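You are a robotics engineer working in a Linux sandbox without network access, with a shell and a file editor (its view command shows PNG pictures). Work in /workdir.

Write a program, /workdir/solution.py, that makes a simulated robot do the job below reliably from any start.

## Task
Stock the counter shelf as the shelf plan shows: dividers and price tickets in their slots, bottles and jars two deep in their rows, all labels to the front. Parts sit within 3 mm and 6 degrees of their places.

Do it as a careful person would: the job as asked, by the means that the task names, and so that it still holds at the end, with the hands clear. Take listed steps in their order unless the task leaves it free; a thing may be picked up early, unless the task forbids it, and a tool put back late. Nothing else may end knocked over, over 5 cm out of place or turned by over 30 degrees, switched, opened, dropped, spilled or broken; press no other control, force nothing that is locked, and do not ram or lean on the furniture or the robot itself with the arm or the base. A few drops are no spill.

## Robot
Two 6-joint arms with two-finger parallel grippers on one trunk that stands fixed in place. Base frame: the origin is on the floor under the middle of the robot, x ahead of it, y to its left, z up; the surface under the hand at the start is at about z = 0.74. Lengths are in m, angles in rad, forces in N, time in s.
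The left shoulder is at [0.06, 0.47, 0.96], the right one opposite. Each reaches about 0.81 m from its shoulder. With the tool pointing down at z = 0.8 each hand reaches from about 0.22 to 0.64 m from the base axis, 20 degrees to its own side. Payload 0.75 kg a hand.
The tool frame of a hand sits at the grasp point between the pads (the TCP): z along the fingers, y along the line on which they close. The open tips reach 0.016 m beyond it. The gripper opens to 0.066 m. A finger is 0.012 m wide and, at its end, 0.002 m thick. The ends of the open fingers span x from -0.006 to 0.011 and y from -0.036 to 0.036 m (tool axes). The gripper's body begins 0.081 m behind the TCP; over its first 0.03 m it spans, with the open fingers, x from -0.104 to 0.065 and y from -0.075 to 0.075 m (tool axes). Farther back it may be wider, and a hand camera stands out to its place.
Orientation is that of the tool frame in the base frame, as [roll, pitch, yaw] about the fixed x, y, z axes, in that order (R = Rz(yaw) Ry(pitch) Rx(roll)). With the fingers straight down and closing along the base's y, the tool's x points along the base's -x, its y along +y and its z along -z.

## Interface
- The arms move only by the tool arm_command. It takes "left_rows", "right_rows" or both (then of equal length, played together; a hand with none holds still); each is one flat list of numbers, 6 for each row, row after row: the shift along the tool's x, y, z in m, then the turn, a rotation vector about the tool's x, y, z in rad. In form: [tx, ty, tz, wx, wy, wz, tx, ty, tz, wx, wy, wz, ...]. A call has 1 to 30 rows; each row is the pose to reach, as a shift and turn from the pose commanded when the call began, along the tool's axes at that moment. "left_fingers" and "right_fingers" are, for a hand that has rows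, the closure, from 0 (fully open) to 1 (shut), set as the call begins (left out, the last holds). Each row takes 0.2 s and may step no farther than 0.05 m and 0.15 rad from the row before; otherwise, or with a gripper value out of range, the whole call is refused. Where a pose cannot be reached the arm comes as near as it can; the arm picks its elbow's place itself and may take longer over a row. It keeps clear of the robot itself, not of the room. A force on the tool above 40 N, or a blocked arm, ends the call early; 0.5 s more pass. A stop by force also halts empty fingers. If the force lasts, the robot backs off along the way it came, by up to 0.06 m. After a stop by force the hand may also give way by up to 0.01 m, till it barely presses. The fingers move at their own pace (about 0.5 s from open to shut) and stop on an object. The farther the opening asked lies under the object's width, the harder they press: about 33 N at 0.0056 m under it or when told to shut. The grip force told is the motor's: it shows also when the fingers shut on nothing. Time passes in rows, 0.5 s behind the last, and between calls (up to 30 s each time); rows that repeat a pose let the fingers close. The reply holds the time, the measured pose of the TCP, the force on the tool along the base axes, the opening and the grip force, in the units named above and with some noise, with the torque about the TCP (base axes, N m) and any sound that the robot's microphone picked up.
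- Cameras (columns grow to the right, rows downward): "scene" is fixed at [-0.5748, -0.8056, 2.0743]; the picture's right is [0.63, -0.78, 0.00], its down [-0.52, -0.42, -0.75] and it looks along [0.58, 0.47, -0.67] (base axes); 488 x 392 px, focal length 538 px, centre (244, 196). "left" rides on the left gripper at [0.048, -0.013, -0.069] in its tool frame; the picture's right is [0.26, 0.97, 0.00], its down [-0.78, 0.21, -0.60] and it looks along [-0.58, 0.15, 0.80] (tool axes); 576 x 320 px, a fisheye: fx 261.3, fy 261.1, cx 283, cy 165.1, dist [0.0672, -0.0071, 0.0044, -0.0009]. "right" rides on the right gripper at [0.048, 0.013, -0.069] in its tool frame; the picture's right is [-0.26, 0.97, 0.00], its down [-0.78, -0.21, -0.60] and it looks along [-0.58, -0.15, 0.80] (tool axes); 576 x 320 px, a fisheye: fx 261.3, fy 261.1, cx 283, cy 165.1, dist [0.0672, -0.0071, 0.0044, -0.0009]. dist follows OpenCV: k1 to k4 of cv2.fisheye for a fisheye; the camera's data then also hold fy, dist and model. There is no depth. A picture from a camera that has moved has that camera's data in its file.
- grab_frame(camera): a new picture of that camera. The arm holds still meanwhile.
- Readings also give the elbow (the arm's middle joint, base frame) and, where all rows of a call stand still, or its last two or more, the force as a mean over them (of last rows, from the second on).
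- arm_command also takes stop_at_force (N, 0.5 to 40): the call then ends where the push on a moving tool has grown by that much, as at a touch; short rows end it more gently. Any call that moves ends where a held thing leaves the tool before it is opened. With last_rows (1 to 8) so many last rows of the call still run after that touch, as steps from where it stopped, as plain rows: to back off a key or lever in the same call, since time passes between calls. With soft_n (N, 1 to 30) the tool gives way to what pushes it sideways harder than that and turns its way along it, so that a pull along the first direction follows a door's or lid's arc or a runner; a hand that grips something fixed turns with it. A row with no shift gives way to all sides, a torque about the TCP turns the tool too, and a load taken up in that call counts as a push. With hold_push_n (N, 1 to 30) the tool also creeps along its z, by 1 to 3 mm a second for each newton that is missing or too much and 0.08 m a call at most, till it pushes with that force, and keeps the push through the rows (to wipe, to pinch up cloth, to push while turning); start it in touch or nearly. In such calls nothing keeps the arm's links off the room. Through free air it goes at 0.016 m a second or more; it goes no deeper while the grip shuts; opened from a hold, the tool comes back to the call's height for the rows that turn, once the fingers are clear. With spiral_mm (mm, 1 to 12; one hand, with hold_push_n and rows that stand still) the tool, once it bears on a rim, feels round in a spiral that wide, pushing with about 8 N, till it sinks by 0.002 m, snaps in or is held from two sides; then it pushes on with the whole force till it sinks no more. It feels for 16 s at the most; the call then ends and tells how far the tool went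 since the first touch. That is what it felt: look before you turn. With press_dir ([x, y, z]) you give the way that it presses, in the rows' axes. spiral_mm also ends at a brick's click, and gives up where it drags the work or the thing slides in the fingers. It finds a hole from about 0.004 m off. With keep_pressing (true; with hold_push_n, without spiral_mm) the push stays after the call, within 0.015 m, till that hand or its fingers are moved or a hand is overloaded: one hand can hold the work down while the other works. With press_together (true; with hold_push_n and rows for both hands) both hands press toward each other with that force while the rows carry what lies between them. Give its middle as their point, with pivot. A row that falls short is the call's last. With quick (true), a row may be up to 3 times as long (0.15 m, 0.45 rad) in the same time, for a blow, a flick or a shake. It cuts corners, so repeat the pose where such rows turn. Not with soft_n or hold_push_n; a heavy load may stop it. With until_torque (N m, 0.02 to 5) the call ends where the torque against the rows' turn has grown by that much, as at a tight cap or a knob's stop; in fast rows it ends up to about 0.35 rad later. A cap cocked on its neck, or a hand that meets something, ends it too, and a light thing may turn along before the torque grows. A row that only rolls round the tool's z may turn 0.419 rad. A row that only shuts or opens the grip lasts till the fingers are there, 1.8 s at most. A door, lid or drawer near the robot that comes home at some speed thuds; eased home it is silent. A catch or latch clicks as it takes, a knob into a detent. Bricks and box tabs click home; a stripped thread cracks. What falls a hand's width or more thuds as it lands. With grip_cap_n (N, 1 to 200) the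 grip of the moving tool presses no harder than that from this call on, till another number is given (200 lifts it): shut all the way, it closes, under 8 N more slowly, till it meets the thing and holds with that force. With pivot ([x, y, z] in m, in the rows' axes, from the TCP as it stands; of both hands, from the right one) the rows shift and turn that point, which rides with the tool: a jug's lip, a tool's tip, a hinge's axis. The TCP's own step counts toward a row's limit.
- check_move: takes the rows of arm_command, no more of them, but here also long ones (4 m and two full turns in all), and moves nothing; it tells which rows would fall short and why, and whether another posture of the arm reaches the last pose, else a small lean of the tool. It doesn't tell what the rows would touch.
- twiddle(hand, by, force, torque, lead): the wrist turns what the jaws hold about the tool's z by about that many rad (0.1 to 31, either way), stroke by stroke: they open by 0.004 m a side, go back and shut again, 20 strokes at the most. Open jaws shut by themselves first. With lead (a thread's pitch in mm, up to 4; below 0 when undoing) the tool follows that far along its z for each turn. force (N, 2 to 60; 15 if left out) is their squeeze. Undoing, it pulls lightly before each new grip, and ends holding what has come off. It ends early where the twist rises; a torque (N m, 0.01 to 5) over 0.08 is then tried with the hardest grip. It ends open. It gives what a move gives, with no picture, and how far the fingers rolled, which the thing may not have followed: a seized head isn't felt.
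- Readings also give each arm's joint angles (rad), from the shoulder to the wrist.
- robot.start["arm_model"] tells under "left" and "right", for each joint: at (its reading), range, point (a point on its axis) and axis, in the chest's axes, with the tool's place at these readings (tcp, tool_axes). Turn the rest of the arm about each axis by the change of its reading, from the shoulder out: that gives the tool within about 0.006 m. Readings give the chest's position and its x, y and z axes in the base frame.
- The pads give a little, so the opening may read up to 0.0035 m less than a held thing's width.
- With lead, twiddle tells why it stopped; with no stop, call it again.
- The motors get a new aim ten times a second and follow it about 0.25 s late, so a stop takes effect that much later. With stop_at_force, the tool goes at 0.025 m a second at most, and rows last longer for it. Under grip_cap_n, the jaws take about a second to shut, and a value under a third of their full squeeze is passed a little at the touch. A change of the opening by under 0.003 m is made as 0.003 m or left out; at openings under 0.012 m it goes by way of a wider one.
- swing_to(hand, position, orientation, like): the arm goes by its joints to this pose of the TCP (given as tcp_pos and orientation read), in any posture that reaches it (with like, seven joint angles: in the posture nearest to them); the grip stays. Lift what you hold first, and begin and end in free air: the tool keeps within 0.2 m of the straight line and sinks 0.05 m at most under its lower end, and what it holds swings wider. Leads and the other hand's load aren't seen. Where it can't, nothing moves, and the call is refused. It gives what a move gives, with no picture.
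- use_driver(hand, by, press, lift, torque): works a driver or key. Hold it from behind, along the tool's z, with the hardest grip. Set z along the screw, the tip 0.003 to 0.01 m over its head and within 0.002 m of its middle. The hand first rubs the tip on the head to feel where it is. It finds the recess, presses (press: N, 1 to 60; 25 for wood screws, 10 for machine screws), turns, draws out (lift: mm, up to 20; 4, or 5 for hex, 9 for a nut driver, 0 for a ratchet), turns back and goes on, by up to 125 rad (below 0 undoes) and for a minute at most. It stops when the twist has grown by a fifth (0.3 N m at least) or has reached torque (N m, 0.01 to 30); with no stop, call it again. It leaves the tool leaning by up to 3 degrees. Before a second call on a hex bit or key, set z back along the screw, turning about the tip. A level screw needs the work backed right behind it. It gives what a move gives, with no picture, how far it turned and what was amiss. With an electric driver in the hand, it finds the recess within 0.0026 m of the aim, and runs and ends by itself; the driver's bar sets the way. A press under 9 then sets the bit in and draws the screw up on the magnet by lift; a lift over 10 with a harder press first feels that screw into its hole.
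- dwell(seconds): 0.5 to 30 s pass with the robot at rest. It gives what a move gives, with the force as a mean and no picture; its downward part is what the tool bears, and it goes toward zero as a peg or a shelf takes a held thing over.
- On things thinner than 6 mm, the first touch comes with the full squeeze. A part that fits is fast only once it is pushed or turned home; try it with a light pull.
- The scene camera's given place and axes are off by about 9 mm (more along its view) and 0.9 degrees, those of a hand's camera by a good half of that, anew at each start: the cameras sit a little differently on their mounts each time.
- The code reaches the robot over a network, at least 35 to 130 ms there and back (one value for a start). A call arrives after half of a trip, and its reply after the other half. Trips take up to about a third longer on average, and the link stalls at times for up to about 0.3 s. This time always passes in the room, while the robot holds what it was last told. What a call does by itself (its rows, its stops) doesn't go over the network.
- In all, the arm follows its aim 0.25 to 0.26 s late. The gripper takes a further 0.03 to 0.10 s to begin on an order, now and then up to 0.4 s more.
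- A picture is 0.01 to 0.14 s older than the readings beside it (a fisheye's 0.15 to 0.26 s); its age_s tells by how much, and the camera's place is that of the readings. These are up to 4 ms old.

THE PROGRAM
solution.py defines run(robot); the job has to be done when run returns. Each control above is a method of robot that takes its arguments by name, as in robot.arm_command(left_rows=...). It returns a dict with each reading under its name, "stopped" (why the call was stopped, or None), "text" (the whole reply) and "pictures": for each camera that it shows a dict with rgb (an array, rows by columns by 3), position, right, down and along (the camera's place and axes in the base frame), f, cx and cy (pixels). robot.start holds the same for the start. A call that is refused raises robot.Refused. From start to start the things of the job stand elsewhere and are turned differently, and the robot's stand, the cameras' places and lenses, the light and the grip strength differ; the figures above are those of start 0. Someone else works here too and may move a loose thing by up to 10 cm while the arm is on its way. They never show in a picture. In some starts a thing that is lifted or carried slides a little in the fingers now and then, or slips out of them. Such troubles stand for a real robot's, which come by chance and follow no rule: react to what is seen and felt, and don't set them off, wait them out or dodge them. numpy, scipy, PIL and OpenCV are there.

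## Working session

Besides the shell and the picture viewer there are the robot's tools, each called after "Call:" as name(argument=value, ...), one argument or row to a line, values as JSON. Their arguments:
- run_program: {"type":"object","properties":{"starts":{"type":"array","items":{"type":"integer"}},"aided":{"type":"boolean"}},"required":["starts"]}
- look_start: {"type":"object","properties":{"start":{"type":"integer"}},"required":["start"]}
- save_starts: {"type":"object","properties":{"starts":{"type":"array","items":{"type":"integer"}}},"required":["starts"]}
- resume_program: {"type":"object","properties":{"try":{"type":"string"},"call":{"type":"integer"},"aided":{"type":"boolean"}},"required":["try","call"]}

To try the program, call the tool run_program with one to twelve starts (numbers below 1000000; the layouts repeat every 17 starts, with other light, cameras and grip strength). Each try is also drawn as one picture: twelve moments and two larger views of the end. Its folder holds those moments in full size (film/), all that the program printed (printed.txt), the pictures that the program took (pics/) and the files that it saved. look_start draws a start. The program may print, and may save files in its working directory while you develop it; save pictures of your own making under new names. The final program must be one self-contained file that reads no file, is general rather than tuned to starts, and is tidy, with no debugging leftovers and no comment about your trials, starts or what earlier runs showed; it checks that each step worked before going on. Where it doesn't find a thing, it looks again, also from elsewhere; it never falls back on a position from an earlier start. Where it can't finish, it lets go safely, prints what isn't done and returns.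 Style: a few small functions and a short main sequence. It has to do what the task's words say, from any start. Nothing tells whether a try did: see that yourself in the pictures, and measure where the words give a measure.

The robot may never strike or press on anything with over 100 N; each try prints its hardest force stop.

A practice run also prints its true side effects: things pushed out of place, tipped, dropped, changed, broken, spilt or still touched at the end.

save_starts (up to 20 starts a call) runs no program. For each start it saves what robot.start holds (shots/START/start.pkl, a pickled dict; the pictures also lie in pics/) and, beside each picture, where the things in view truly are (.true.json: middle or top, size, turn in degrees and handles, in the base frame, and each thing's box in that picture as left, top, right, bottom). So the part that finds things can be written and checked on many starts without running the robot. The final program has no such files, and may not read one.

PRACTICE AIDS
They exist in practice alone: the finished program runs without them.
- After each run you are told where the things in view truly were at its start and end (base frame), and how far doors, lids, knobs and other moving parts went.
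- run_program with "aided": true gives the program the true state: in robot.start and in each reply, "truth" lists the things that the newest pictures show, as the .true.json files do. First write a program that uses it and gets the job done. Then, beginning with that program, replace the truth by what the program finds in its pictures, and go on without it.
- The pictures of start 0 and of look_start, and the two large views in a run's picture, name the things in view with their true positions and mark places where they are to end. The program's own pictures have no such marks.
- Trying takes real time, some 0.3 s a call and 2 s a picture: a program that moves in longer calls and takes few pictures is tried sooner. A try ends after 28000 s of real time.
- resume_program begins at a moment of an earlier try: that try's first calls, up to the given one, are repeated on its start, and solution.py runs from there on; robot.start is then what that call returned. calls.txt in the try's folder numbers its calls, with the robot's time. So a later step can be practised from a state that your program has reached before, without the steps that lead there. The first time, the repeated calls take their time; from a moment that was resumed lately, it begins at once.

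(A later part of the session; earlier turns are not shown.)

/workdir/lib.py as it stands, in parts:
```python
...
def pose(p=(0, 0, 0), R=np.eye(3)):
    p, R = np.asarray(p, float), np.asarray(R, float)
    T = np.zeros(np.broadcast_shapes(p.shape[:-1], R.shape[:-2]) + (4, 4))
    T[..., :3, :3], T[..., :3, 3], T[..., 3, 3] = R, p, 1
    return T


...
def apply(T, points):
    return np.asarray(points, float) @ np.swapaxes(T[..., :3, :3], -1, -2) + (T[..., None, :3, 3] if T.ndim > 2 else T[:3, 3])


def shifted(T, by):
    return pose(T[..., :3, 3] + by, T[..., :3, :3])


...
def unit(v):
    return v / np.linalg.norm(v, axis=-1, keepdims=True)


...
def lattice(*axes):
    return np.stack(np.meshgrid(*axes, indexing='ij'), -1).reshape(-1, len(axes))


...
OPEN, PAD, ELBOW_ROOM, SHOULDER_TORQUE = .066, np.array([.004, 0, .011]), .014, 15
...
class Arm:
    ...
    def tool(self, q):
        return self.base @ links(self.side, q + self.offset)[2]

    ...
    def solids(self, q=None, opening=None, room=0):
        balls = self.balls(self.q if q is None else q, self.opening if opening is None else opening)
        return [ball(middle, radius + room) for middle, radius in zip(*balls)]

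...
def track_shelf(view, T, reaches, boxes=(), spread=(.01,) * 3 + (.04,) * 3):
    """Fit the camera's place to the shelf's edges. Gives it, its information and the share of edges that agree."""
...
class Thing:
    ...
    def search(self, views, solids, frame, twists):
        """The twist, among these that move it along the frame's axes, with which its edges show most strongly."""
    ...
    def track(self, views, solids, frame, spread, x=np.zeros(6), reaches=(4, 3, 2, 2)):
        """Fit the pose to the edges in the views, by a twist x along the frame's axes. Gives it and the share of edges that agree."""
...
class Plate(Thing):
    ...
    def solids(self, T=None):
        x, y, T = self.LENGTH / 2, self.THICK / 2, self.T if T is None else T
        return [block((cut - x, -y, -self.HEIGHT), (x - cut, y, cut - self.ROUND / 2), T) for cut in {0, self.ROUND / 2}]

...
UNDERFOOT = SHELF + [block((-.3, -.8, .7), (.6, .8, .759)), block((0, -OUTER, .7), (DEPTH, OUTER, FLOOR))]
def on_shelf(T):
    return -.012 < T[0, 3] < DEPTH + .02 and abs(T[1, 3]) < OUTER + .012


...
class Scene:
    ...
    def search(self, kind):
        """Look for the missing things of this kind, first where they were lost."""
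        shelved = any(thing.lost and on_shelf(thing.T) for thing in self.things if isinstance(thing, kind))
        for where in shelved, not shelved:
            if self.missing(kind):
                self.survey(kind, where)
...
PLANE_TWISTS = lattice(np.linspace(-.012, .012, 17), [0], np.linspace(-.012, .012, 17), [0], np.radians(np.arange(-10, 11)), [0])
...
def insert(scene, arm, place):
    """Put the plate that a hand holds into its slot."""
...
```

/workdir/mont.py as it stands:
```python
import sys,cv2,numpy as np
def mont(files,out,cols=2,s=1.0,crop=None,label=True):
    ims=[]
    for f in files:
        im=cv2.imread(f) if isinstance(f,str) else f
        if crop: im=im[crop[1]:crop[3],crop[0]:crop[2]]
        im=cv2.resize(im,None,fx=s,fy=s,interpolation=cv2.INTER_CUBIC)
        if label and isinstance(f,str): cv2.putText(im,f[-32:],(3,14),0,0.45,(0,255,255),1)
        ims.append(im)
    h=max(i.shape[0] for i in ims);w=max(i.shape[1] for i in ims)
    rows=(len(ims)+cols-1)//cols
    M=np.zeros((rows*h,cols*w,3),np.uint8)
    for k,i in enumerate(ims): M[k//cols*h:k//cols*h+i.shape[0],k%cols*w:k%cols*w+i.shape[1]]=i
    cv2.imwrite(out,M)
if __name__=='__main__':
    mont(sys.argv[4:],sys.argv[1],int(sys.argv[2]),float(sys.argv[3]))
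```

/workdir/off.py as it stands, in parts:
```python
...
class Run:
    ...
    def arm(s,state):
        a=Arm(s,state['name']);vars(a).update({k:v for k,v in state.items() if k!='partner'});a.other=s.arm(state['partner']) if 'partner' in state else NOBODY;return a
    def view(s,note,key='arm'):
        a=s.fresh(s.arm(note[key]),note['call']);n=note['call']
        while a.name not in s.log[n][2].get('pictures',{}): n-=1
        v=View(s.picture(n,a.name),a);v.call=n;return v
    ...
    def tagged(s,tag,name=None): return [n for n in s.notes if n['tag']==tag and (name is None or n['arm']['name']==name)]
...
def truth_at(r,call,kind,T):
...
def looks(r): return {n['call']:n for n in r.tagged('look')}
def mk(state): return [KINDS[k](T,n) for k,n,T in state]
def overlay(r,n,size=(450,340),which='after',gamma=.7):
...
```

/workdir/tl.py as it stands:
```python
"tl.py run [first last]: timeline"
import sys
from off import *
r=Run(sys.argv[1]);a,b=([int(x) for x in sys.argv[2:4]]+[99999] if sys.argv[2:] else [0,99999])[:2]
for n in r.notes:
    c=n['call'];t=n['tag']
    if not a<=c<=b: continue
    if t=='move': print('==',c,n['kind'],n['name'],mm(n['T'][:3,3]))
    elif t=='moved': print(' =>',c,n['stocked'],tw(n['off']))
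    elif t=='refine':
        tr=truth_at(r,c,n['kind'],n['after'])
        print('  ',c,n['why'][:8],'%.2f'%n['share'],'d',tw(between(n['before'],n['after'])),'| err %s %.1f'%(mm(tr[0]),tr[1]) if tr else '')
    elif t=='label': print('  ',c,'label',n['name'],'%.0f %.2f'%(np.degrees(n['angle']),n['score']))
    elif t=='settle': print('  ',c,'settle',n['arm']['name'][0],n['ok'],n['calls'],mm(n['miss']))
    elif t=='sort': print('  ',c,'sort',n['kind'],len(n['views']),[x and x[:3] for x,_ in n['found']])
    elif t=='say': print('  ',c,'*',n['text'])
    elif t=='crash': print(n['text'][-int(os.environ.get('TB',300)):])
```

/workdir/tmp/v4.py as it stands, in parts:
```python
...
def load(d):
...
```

```bash
cd /workdir; export OMP_NUM_THREADS=1 OPENBLAS_NUM_THREADS=1; python3 tmp/b6.py '023_start112,023_start113' B | cut -c1-170;  python3 tl.py 023_start112 680 714 | cut -c1-160; python3 tl.py 023_start113 490 520 | cut -c1-160;python3 tl.py 023_start113 610 642 | cut -c1-160
```

```text
23_start112
  446 Bc 21,28 l80o-5 > 12,8 n1 ov2.1  dead 0.7 -0.1 est 0.5 0.4 1° true 0 1 2° +
  475 Bc 22,35 l70o-23 > 6,16 n2 ov0.8  dead 0.4 -0.2 est -0.2 -0.1 -38° true -0 -0 -40° -
  508 Bc 5,16 l80o-73 > 12,16 n1 ov-0.4  dead -1.1 -0.1 est -2.0 -0.9 -3° true -2 -1 -3° -
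  536 Bc 12,16 l80o-38 > 12,16 n2 ov-0.4 ins 3/0.8 dead -0.6 -0.0 est -0.4 -0.6 1° true 0 -1 0° +
  569 Bc 29,27 l80u-23 > 20,32 n1 ov2.7  dead 24.9 32.1 est 23.1 32.2 -23° true 24 32 -20° -
  596 Bc 22,35 l80o2 > 6,8 n1 ov1.7  dead 0.7 -0.2 est 0.9 0.4 -0° true 0 -0 2° +
  624 Bc 30,35 l80u5 > 20,32 n1 ov2.7  dead 24.6 32.3 est 24.3 32.6 -15° true 25 34 -14° -
  655 Bc 22,35 l80u-20 > 6,16 n1 ov0.9 ins 2/0.4 dead 0.5 -0.1 est 0.4 -0.5 -90° true 0 -0 -88° -
  682 Bc 6,16 l50u-75 > 6,16 n2 ov0.2 ins 2/2.4 dead -0.6 0.5 est -8.9 -2.4 14° true -9 -3 14° -
  712 Bc 5,16 l40u-1 > 6,16 n1 ov-1.1  dead 0.3 -0.9 est 0.3 -1.8 -2° true -0 -1 -1° +
23_start113
  351 Bc 15,31 l60u-37 > 12,8 n1 ov1.3  dead -1.9 -0.4 est -1.5 -2.1 -0° true -2 -3 1° -
  381 Bc 12,8 l70o-15 > 6,16 n1 ov0.5  dead -0.4 0.8 est 0.2 0.9 51° true 0 1 52° -
  408 Bc 6,16 l60u6 > 12,8 n2 ov0.9  dead -0.1 -0.6 est -0.4 -0.7 0° true -0 -1 1° +
  436 Bc 18,38 l80o-21 > 12,16 n1 ov-0.6  dead -0.8 -0.5 est -2.3 -1.2 -1° true -1 -2 0° -
  463 Bc 12,16 l80o-16 > 12,16 n2 ov-0.6  dead 0.1 -0.3 est -0.9 -1.1 0° true -1 -2 1° +
  492 Bc 22,28 l80o-7 > 6,16 n1 ov0.9 ins 8/8.9 dead 0.3 0.0 est 0.3 0.0 45°  -
  527 Bc 7,18 l80u21 > 6,8 n1 ov-1.1  dead -0.3 1.1 est -0.8 2.4 -2° true 1 1 0° -
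  551 Bc 5,8 l80u-62 > 6,8 n2 ov-0.7 ins 3/0.2 dead 0.8 -0.8 est 1.0 -0.9 1° true 0 -0 2° +
  582 Bc 25,35 l70o-23 > 6,16 n1 ov1.1 ins 2/0.8 dead -0.3 -1.4 est 0.4 -0.2 -150° true 1 -0 213° -
  613 Bc 6,16 l40u-65 > 6,16 n1 ov-0.5 ins 1/1.3 dead -0.6 -0.6 est -4.8 -2.1 -75° true -5 -3 -72° -
  640 Bc 5,16 l40u-70 > 6,16 n1 ov-0.7  dead -0.2 -0.4 est -0.9 0.5 1° true 1 0 3° +
   682 set_down 0.73 d 0.1 0.4 1.3/-0.0 -0.0 -0.0 | err 0.4 -0.5 1.3 -1.9
   682 label coriander 112 0.05
 => 682 False 0.5 0.4 1.3/-0.0 0.0 -89.9
== 682 Bottle coriander 55.4 159.5 967.3
   682 * pick l tilt 50 heading -75 cam under
   686 take 0.90 d 1.1 -0.8 0.0/0.0 0.0 -0.0 | err -0.7 0.3 1.3 -1.9
   688 settle l True 1 -0.8 -0.2 -1.7
   695 inspect 0.78 d -0.4 1.5 0.1/2.3 0.6 0.0 | err 4.1 0.2 0.5 -2.1
   695 label coriander -12 0.77
   703 settle l False 6 -0.5 3.3 2.0
   707 settle l True 2 -0.6 0.4 0.6
   712 set_down 0.83 d 3.0 -8.3 0.2/-0.0 0.0 0.0 | err 0.1 0.6 0.2 -14.3
   712 label coriander 14 0.91
 => 712 False 2.4 -8.9 0.2/-0.0 0.0 13.7
== 712 Bottle coriander 46.1 157.6 966.2
   712 * pick l tilt 40 heading -1 cam under
   492 set_down 0.90 d 0.8 -1.0 -0.4/-0.0 0.0 0.0 | err 0.1 1.0 -0.4 -0.9
   492 label coriander 0 0.78
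 => 492 True 1.1 -0.9 -0.4/-0.0 0.0 0.1
== 492 Bottle coriander 224.0 280.3 938.5
   496 look_clo 0.80 d -0.4 -1.1 0.6/0.0 0.0 0.0 | err -1.5 0.3 -0.9 91.0
   496 label coriander -92 0.92
   496 * pick l tilt 80 heading -7 cam over
   499 take 0.87 d -0.2 -0.3 0.0/-0.0 0.0 0.0 | err -1.8 0.5 -0.9 -1.0
   501 settle l True 1 0.4 -1.1 -0.8
   509 inspect 0.57 d 0.6 7.2 -2.4/-8.8 0.8 -0.0 | err -6.9 -5.1 -0.8 -1.1
   509 label coriander -15 0.60
   512 settle l True 1 -0.2 -0.5 1.7
   518 set_down 0.37 d -0.0 0.0 0.0/0.0 0.0 0.0 | err -18.7 -16.0 0.0 -1.2
 => 518 False -0.0 0.3 0.0/0.0 0.0 44.8
   518 * TROUBLE the coriander bottle is not seen where it should be @move_container>set_down>refine
   613 set_down 0.82 d 0.6 -1.1 0.1/-0.0 0.0 -0.0 | err -0.6 -0.2 0.1 -2.7
   613 label coriander 0 0.39
 => 613 False 0.2 -69.6 0.1/0.0 0.0 -149.7
== 613 Bottle coriander 55.4 159.8 966.1
   613 * pick l tilt 40 heading -65 cam under
   618 take 1.00 d 1.1 -0.6 -0.3/-0.0 0.0 -0.0 | err -0.7 1.0 -0.2 -2.7
   620 settle l True 1 0.4 -0.2 -1.1
   627 inspect 0.77 d -0.9 0.1 -0.6/0.1 1.3 0.0 | err 1.8 1.9 -0.2 -2.8
   627 label coriander -8 0.46
   635 settle l True 6 -0.3 -0.5 -1.4
   640 set_down 0.83 d 4.4 0.3 -0.3/0.0 0.0 0.0 | err 0.3 0.9 -0.3 -2.9
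   640 label coriander 133 0.39
 => 640 False 2.1 -4.8 -0.3/0.0 0.0 -74.9
== 640 Bottle coriander 50.2 157.9 965.7
   640 * pick l tilt 40 heading -70 cam under
```

```bash
cd /workdir; export OMP_NUM_THREADS=1 OPENBLAS_NUM_THREADS=1; cat ov.py | head -40; cat tmp/b8.py | head -60
```

```text
"ov.py run call...: overlays of the refine notes at these calls"
import sys
from off import *
r=Run(sys.argv[1]);ims=[]
for n in r.tagged('refine'):
    if str(n['call']) in sys.argv[2:]: ims+=overlay(r,n,which=os.environ.get('W','after'))
if os.path.exists('tmp/a.png'): os.remove('tmp/a.png')
mont(ims,'/workdir/tmp/a.png',4)
"free in-hand fit at inspect: predicted foot offset, added to the b7 rows"
import sys;sys.path.insert(0,'/workdir')
from off import *
g=sys.argv[1];R=pickle.load(open('/workdir/tmp/b7_%s.pkl'%g,'rb'));runs={}
for x in R:
    if not x['shelf']: continue
    if x['dir'] not in runs: runs={x['dir']:Run(x['dir'])}
    r=runs[x['dir']];n=[n for n in r.tagged('refine') if n['call']==x['ins_call'] and n['why']=='inspect'][0];L=looks(r)
    th=mk(n['things']);t=th.pop(n['index']);t.T=n['after'];G=[s for o in th for s in o.solids()];S=UNDERFOOT+G
    views=[r.view(L[c]) for c in n['views']];sh=[]
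    for v in views:
        T,_,share=track_shelf(v,v.T,(5,3,2,2),G+t.solids()+v.screens,(.0015,)*3+(.005,)*3);sh.append(share)
        if share>.6: v.T=T
    x['anch']=sh;foot=lambda T:apply(T,(0,0,-t.HEIGHT))
    for name,vs in('other',views[:1]),('both',views),('own',views[1:]):
        T,share=t.track(vs,S,t.T,(.0015,.0015,.002,.008,.008,1e-4))
        x['fit_'+name]=x['A']@(foot(T)-foot(t.T))*1e3;x['top_'+name]=x['A']@(T-t.T)[:3,3]*1e3
    x['eye']=x['A']@(views[0].T[:3,3]-foot(t.T))
pickle.dump(R,open('/workdir/tmp/b8_%s.pkl'%g,'wb'))
```

```bash
cd /workdir; export OMP_NUM_THREADS=1 OPENBLAS_NUM_THREADS=1; python3 - <<'EOF'
import sys;sys.path.insert(0,'/workdir')
from off import *
ims=[]
for run,c in ('023_start113',509),('023_start112',695),('023_start113',627):
    r=Run(run);n=[n for n in r.tagged('refine') if n['call']==c][0]
    a=overlay(r,n,which='before');b=overlay(r,n,which='after');ims+=[a[0],b[0],a[1],b[1]]
mont(ims,'/workdir/tmp/a.png',4)
EOF
```

```text
(no output)
```

View /workdir/tmp/a.png

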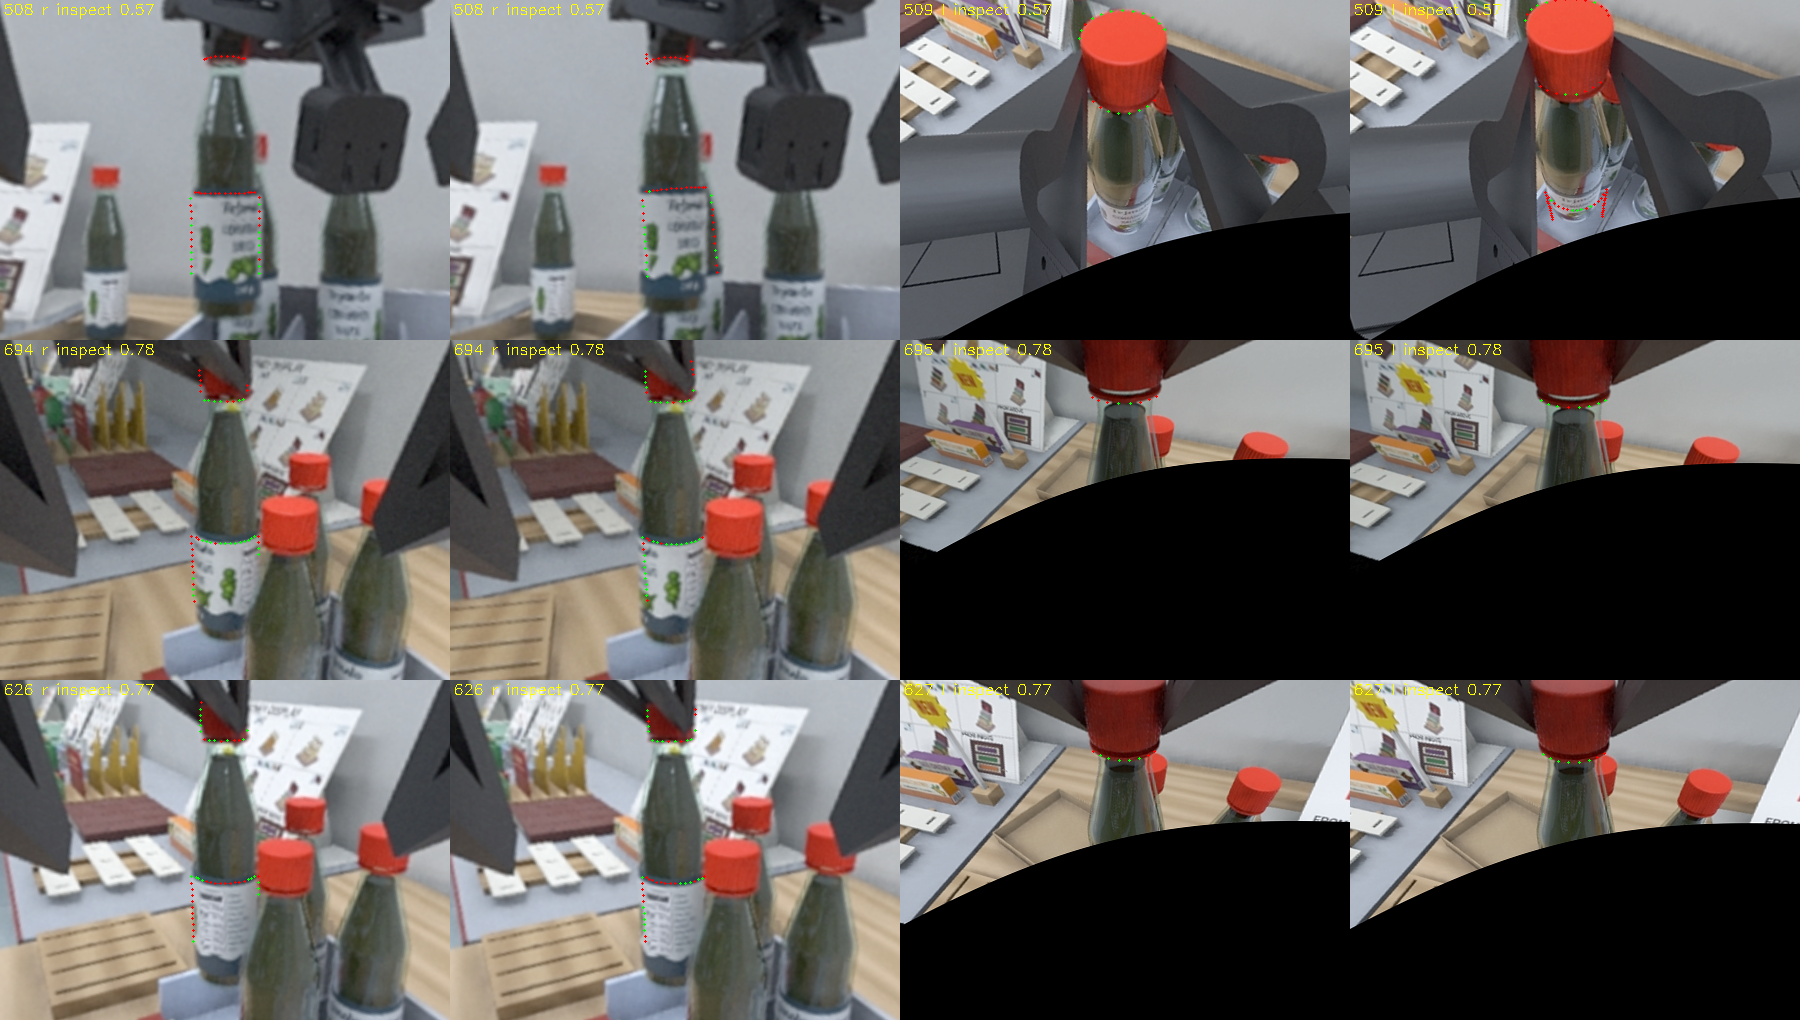

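```bash
cd /workdir; export OMP_NUM_THREADS=1 OPENBLAS_NUM_THREADS=1; cat > tmp/c5.py <<'EOF'
"in-hand: not slid (tight local fit) against slid (search), with the error after set-down"
import sys;sys.path.insert(0,'/workdir')
from off import *
g=sys.argv[1];R=pickle.load(open('/workdir/tmp/b7_%s.pkl'%g,'rb'));runs={};out=[]
for x in R:
    if x['dir'] not in runs: runs={x['dir']:Run(x['dir'])}
    r=runs[x['dir']];n=[n for n in r.tagged('refine') if n['call']==x['ins_call'] and n['why']=='inspect'][0];L=looks(r)
    th=mk(n['things']);t=th.pop(n['index']);t.T=n['before'];G=[s for o in th for s in o.solids()];S=UNDERFOOT+G
    views=[r.view(L[c]) for c in n['views']]
    for v in views:
        T,_,share=track_shelf(v,v.T,(5,3,2,2),G+t.solids()+v.screens,(.0015,)*3+(.005,)*3)
        if share>.6: v.T=T
    foot=lambda T:apply(T,(0,0,-t.HEIGHT));a=r.arm(n['holder']);fr=a.T@pose(PAD)
    T0,s0=t.track(views,S,t.T,(.0015,.0015,.002,.008,.008,1e-4))
    T1,s1=t.track(views,S,fr,t.HELD,t.search(views,S,fr,PLANE_TWISTS))
    y=dict(run=x['run'],call=x['ins_call'],jar=x['jar'],s0=s0,s1=s1,f0=x['A']@(foot(T0)-foot(t.T))*1e3,f1=x['A']@(foot(T1)-foot(t.T))*1e3,t1=x['A']@(T1-t.T)[:3,3]*1e3,used=x['A']@(foot(n['after'])-foot(t.T))*1e3,
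           err=(x['true'] if not np.isnan(x['true']).any() else x['est'])-x['F'][1][:2],changed=x['changed'],dir=x['dir'])
    out.append(y)
pickle.dump(out,open('/workdir/tmp/c5_%s.pkl'%g,'wb'))
EOF
(python3 tmp/c5.py 022 &) ; python3 tmp/c5.py 023; sleep 20; python3 - <<'EOF'
import pickle,numpy as np
np.set_printoptions(precision=1,suppress=True,linewidth=160)
R=sum((pickle.load(open('/workdir/tmp/c5_%s.pkl'%g,'rb')) for g in('022','023')),[])
for y in sorted(R,key=lambda y:y['s1']-y['s0']):
    if y['changed']: print(y['run'],y['call'],'BJ'[y['jar']],'%.2f %.2f'%(y['s0'],y['s1']),'f0',y['f0'],'used',y['used'],'err',y['err'],'unch err',y['err']+y['used'][:2])
U=[y for y in R if not y['changed']];print(len(U),np.percentile([y['s0'] for y in U],[0,1,5,25,50]).round(2).tolist(),np.percentile([y['s1']-y['s0'] for y in U],[0,5,50,95,100]).round(2).tolist())
EOF
```

```text
113 509 B 0.74 0.57 f0 [ 1.2 -0.6 -0.1] used [ -8.5 -21.3  -0.2] err [0. 0.] unch err [ -8.5 -21.3]
t85 525 B 0.69 0.53 f0 [1.4 1.7 0.1] used [ 4.7  3.  -0. ] err [-4.6 -3.6] unch err [ 0.1 -0.6]
103 669 J 0.86 0.72 f0 [ 0.2  0.6 -0.6] used [ 2.   2.  -0.9] err [-3.3 -1.1] unch err [-1.3  0.9]
t87 702 J 0.60 0.49 f0 [ 0.1 -0.3 -1.6] used [ 2.1  1.3 -2.2] err [-1.6 -2. ] unch err [ 0.5 -0.7]
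113 735 J 0.75 0.68 f0 [-2.6 -0.6 -0.7] used [-2.5  0.7 -0.9] err [ 1.4 -1.8] unch err [-1.1 -1.1]
t96 641 J 0.71 0.65 f0 [-3.3  0.4  0.3] used [-4.1  0.8 -0.1] err [1.5 0.4] unch err [-2.6  1.2]
t85 468 B 0.94 0.89 f0 [ 1.5  0.6 -3.4] used [ 1.4  0.9 -3.4] err [-0.  -1.2] unch err [ 1.4 -0.3]
t96 558 B 0.97 0.93 f0 [ 2.4  1.1 -0.5] used [ 1.8  2.7 -0.5] err [ 1.3 -2.8] unch err [ 3.1 -0.1]
106 380 B 0.71 0.68 f0 [-3.3 -1.5 -0.7] used [-3.1  0.1 -1.1] err [1.5 0.3] unch err [-1.6  0.4]
t96 468 B 0.67 0.64 f0 [ 3.1 -0.4 -3.6] used [-1.2 -3.  -5.8] err [2.6 3.8] unch err [1.5 0.9]
113 598 B 0.78 0.77 f0 [ 0.5 -1.7  1.7] used [ 0.7 -2.   1.9] err [0.5 1.8] unch err [ 1.1 -0.2]
102 403 B 0.72 0.70 f0 [-0.4 -2.7  0.7] used [-3.6 -6.1  0.8] err [4.4 3.7] unch err [ 0.7 -2.4]
112 695 B 0.80 0.78 f0 [2.  1.5 0.5] used [7.  6.8 0.3] err [-5.6 -7.2] unch err [ 1.4 -0.4]
t89 463 B 0.58 0.57 f0 [-2.5 -2.9 -0. ] used [-3.3 -0.8 -0.5] err [2.  2.1] unch err [-1.3  1.2]
117 526 B 0.63 0.62 f0 [-1.8 -3.9  1.3] used [-2.8 -1.5  1.1] err [1.6 0.5] unch err [-1.1 -1. ]
102 707 J 0.74 0.74 f0 [1.3 0.7 0.2] used [ 6.2  2.7 -0.1] err [-5.5 -1.4] unch err [0.7 1.3]
t92 666 B 0.62 0.62 f0 [ 2.4 -4.7 -0.6] used [ 0.6  1.2 -3.7] err [-0.5 -3. ] unch err [ 0.2 -1.8]
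112 551 B 0.62 0.63 f0 [-1.9 -2.2 -0.6] used [-0.9  0.1 -2.1] err [ 1.  -0.6] unch err [ 0.1 -0.5]
114 428 B 0.64 0.66 f0 [ 2.6 -0.6 -0.5] used [ 3.1  0.6 -0.6] err [-0.3 -1.4] unch err [ 2.8 -0.8]
109 705 J 0.77 0.78 f0 [-0.7 -0.9 -3.4] used [-1.1 -0.9 -3.4] err [0.3 1.2] unch err [-0.8  0.3]
102 469 B 0.67 0.69 f0 [ 1.9  2.2 -0.5] used [ 3.3  2.1 -0.4] err [-2.7 -0.6] unch err [0.6 1.4]
t95 891 B 0.75 0.77 f0 [3.4 0.9 0. ] used [ 3.3  1.2 -0. ] err [ 0.5 -3.1] unch err [ 3.8 -1.9]
113 566 B 0.68 0.71 f0 [ 1.5 -2.4  1.1] used [ 2.1 -1.   1.1] err [-1.1  0.2] unch err [ 1.  -0.8]
t89 963 J 0.52 0.55 f0 [-0.7  0.1  1. ] used [-0.8  0.6 -3.3] err [-1.4 -2.4] unch err [-2.2 -1.8]
t99 527 B 0.60 0.64 f0 [ 1.  -0.6  0.2] used [3.9 3.  0. ] err [-2.9 -2.1] unch err [1.  0.9]
113 627 B 0.73 0.77 f0 [ 3.7  0.7 -0.5] used [ 4.1  3.3 -0.6] err [-2.7 -4.2] unch err [ 1.3 -0.9]
102 526 B 0.74 0.77 f0 [ 2.8  1.8 -0. ] used [ 1.8  1.4 -0.4] err [-1.  -0.6] unch err [0.8 0.8]
112 669 B 0.83 0.87 f0 [ 0.9 -3.1  0.2] used [ 1.3 -3.   0.2] err [-0.5 -0.2] unch err [ 0.8 -3.2]
t95 517 B 0.58 0.63 f0 [-1.8 -2.  -0. ] used [-1.2  0.2 -2.9] err [ 1.3 -1.4] unch err [ 0.1 -1.2]
t85 439 B 0.66 0.72 f0 [ 2.2 -2.2  0.2] used [ 1.6 -1.   0. ] err [-2.1  0.2] unch err [-0.5 -0.8]
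t87 390 B 0.58 0.65 f0 [ 0.2 -4.2 -0.6] used [ 1.2 -3.2 -0.7] err [-0.9  1.1] unch err [ 0.3 -2.1]
t85 549 B 0.60 0.70 f0 [2.  2.2 0.2] used [3.1 2.4 0.2] err [-2.2 -2.2] unch err [0.9 0.2]
114 460 B 0.57 0.67 f0 [ 4.3 -3.   0.2] used [ 0.3  0.7 -3.3] err [ 1. -1.] unch err [ 1.4 -0.3]
103 461 B 0.62 0.74 f0 [-1.9  1.5 -1.1] used [-1.8 -0.3 -5.8] err [ 0.1 -0.2] unch err [-1.7 -0.5]
t89 407 B 0.53 0.66 f0 [-3.  -4.6 -0.6] used [-2.5  0.1 -2.1] err [ 1.1 -1.8] unch err [-1.4 -1.7]
t92 806 J 0.66 0.80 f0 [-0.4  0.1 -6.9] used [-0.9 -0.3 -7.2] err [1. 1.] unch err [0.1 0.7]
107 660 J 0.57 0.82 f0 [ 0.1 -0.6 -6.6] used [-0.3 -0.3 -6.9] err [0.4 0.2] unch err [ 0.1 -0.1]
109 755 J 0.46 0.75 f0 [-0.1 -0.3 -2.7] used [-0.2 -1.  -4.8] err [0.5 0. ] unch err [ 0.4 -0.9]
107 453 J 0.34 0.63 f0 [ 0.9 -0.2 -3.2] used [  0.4   0.2 -10.8] err [-0.9 -0.4] unch err [-0.5 -0.3]
t92 416 B 0.49 0.80 f0 [-2.7 -0.6 -1.1] used [-2.5  0.5 -6.8] err [-0.3 -0.6] unch err [-2.8 -0.1]
t96 529 B 0.53 0.86 f0 [-1.  -1.7 -0.8] used [-0.3  0.  -4.4] err [-0.9 -0.7] unch err [-1.2 -0.6]
t96 492 B 0.53 0.86 f0 [-0.2 -1.5  0.3] used [ 0.4 -0.  -3.5] err [-0.6  0.4] unch err [-0.2  0.4]
107 713 J 0.44 0.82 f0 [ 0.3  0.4 -2.4] used [-0.2  0.  -6.6] err [0.1 0.2] unch err [-0.1  0.2]
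t88 780 J 0.35 0.75 f0 [ 2.1  0.3 -1.6] used [  1.8  -0.3 -14.8] err [0.4 0.4] unch err [2.2 0.1]
t85 642 J 0.48 0.91 f0 [0.1 0.2 0.3] used [-0.1  0.1 -3.1] err [-0.7  0.9] unch err [-0.8  1. ]
t88 529 B 0.48 0.93 f0 [-0.5 -1.  -0.7] used [-0.4 -0.2 -4.3] err [-0.5 -1.1] unch err [-0.9 -1.3]
366 [0.45, 0.57, 0.61, 0.71, 0.77] [-0.14, -0.08, -0.0, 0.06, 0.11]
```

```bash
cd /workdir; export OMP_NUM_THREADS=1 OPENBLAS_NUM_THREADS=1; cat > tmp/c6.py <<'EOF'
"in-hand: vertical search, then free fits; against the foot's true offset after set-down and the true height at the look"
import sys;sys.path.insert(0,'/workdir')
from off import *
g=sys.argv[1];out=[]
FALL=lattice([0],[0],np.arange(-.02,.0045,.001),[0],[0],[0])
for d in sorted(glob.glob('/workdir/runs/%s_*'%g)):
    r=Run(d);L=looks(r);n=None
    for m in r.notes:
        if m['tag']=='move': n=last=None
        if m['tag']=='refine' and m['why']=='inspect' and m['kind'] in('Jar','Bottle'): n=m
        if m['tag']=='follow' and m['load'] and n: last=m
        if not(m['tag']=='refine' and m['why']=='set_down' and n and last and m['share']>.45): continue
        th=mk(n['things']);t=th.pop(n['index']);t.T=n['before'];G=[s for o in th for s in o.solids()];S=UNDERFOOT+G
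        views=[r.view(L[c]) for c in n['views']]
        for v in views:
            T,_,share=track_shelf(v,v.T,(5,3,2,2),G+t.solids()+v.screens,(.0015,)*3+(.005,)*3)
            if share>.6: v.T=T
        foot=lambda T:apply(T,(0,0,-t.HEIGHT));a=r.arm(n['holder'])
        tr=truth_at(r,m['call'],m['kind'],m['after']);ok=tr and np.linalg.norm(tr[0])<.012
        true=m['after'][:3,3]-(tr[0] if ok else 0)
        ti=truth_at(r,n['call'],n['kind'],n['before'])
        y=dict(run=d[-3:],call=n['call'],jar=n['kind']=='Jar',o=(true-foot(a.tool(last['q'])@a.hold))[:2]*1e3,ok=bool(ok),z=-ti[0][2]*1e3 if ti and np.linalg.norm(ti[0])<.03 else np.nan,
               sight=unit((t.T-views[0].T)[:3,3]*(1,1,0)),eye=(views[0].T-t.T)[:3,3],ty=a.T[:3,1],shelf=on_shelf(m['after']))
        HELD=(.0015,.0015,.01,.008,.008,1e-4)
        s=t.search(views,S,t.T,FALL);y['s']=s[2]*1e3;T0=t.T
        T,y['share']=t.track(views,S,t.T,HELD,s);y['both']=(foot(T)-foot(T0))*1e3;y['bothtop']=(T-T0)[:3,3]*1e3
        t.T=shifted(T0,Z*(T-T0)[2,3])
        for name,vs in('other',views[:1]),('own',views[1:]):
            T,y[name+'_share']=t.track(vs,S,t.T,HELD);y[name]=(foot(T)-foot(T0))*1e3;y[name+'top']=(T-T0)[:3,3]*1e3
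        out.append(y)
pickle.dump(out,open('/workdir/tmp/c6_%s.pkl'%g,'wb'))
EOF
(python3 tmp/c6.py 022 &) ; python3 tmp/c6.py 023; sleep 15; cat > tmp/c7.py <<'EOF'
import pickle,numpy as np,sys
np.set_printoptions(precision=2,suppress=True,linewidth=160)
for g in sys.argv[1:]:
  R=pickle.load(open('/workdir/tmp/c6_%s.pkl'%g,'rb'))
  for jar in 0,1:
    S=[y for y in R if y['jar']==jar and y['shelf']];A=lambda k:np.array([y[k] for y in S])
    z=A('z');f=np.isfinite(z);print(g,'BJ'[jar],len(S),'share',np.percentile(A('share'),[0,2,10,50]))
    for name,e in ('none',0*z),('both',A('both')[:,2]),('other',A('other')[:,2]),('own',A('own')[:,2]),('both>2',np.where(abs(A('both')[:,2])>2,A('both')[:,2],0)):
        print('   z',name,'%.2f %.2f max %.1f'%((z-e)[f].mean(),(z-e)[f].std(),abs(z-e)[f].max()),end=';')
    print()
    s=A('sight')[:,:2];c=np.c_[-s[:,1],s[:,0]];o=A('o')
    for nm,ax in('across',c),('along',s):
        t=(o*ax).sum(1);print('  ',nm,'rms %.2f'%np.sqrt((t**2).mean()),end=' | ')
        for k in 'other','both','own','othertop','bothtop':
            e=(A(k)[:,:2]*ax).sum(1).clip(-3,3);b=e@t/(e@e);print(k,'%.2f→%.2f'%(b,np.sqrt(((t-b*e)**2).mean())),end=' ')
        print()
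EOF
python3 tmp/c7.py 022 023
```

```text
022 B 99 share [0.53 0.58 0.63 0.75]
   z none -0.93 1.18 max 6.7;   z both -0.56 0.66 max 2.7;   z other -0.20 0.76 max 2.2;   z own -0.55 0.79 max 2.7;   z both>2 -0.65 0.76 max 2.7;
   across rms 1.31 | other 0.61→1.07 both 0.55→1.09 own 0.23→1.30 othertop 0.57→1.18 bothtop 0.58→1.21 
   along rms 1.21 | other 0.27→1.16 both 0.21→1.17 own 1.08→1.10 othertop 0.41→1.14 bothtop 0.34→1.19 
022 J 117 share [0.51 0.56 0.62 0.78]
   z none -1.08 2.04 max 15.7;   z both -0.88 0.49 max 2.2;   z other -0.39 0.75 max 2.6;   z own -0.86 0.54 max 2.1;   z both>2 -0.74 0.58 max 2.2;
   across rms 0.91 | other 0.58→0.71 both 0.63→0.70 own 0.60→0.74 othertop 0.59→0.71 bothtop 0.86→0.74 
   along rms 0.82 | other -0.06→0.82 both 0.32→0.79 own 0.40→0.78 othertop -0.10→0.81 bothtop 0.26→0.82 
023 B 78 share [0.54 0.6  0.63 0.75]
   z none -0.50 0.91 max 5.9;   z both -0.38 0.62 max 1.9;   z other 0.08 0.73 max 1.8;   z own -0.49 0.78 max 2.2;   z both>2 -0.38 0.67 max 2.3;
   across rms 1.16 | other 0.68→0.65 both 0.61→0.69 own 0.76→0.97 othertop 0.66→0.86 bothtop 0.92→0.80 
   along rms 0.95 | other 0.27→0.90 both 0.30→0.83 own 0.23→0.94 othertop 0.29→0.92 bothtop 0.39→0.91 
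023 J 100 share [0.56 0.62 0.66 0.78]
   z none -1.08 1.90 max 12.3;   z both -0.79 0.45 max 1.8;   z other -0.53 0.67 max 2.1;   z own -0.72 0.47 max 1.6;   z both>2 -0.64 0.56 max 1.8;
   across rms 0.78 | other 0.44→0.62 both 0.42→0.69 own 0.41→0.69 othertop 0.49→0.61 bothtop 0.91→0.58 
   along rms 0.62 | other 0.04→0.61 both 0.06→0.61 own 0.02→0.62 othertop 0.00→0.62 bothtop 0.16→0.61 
```

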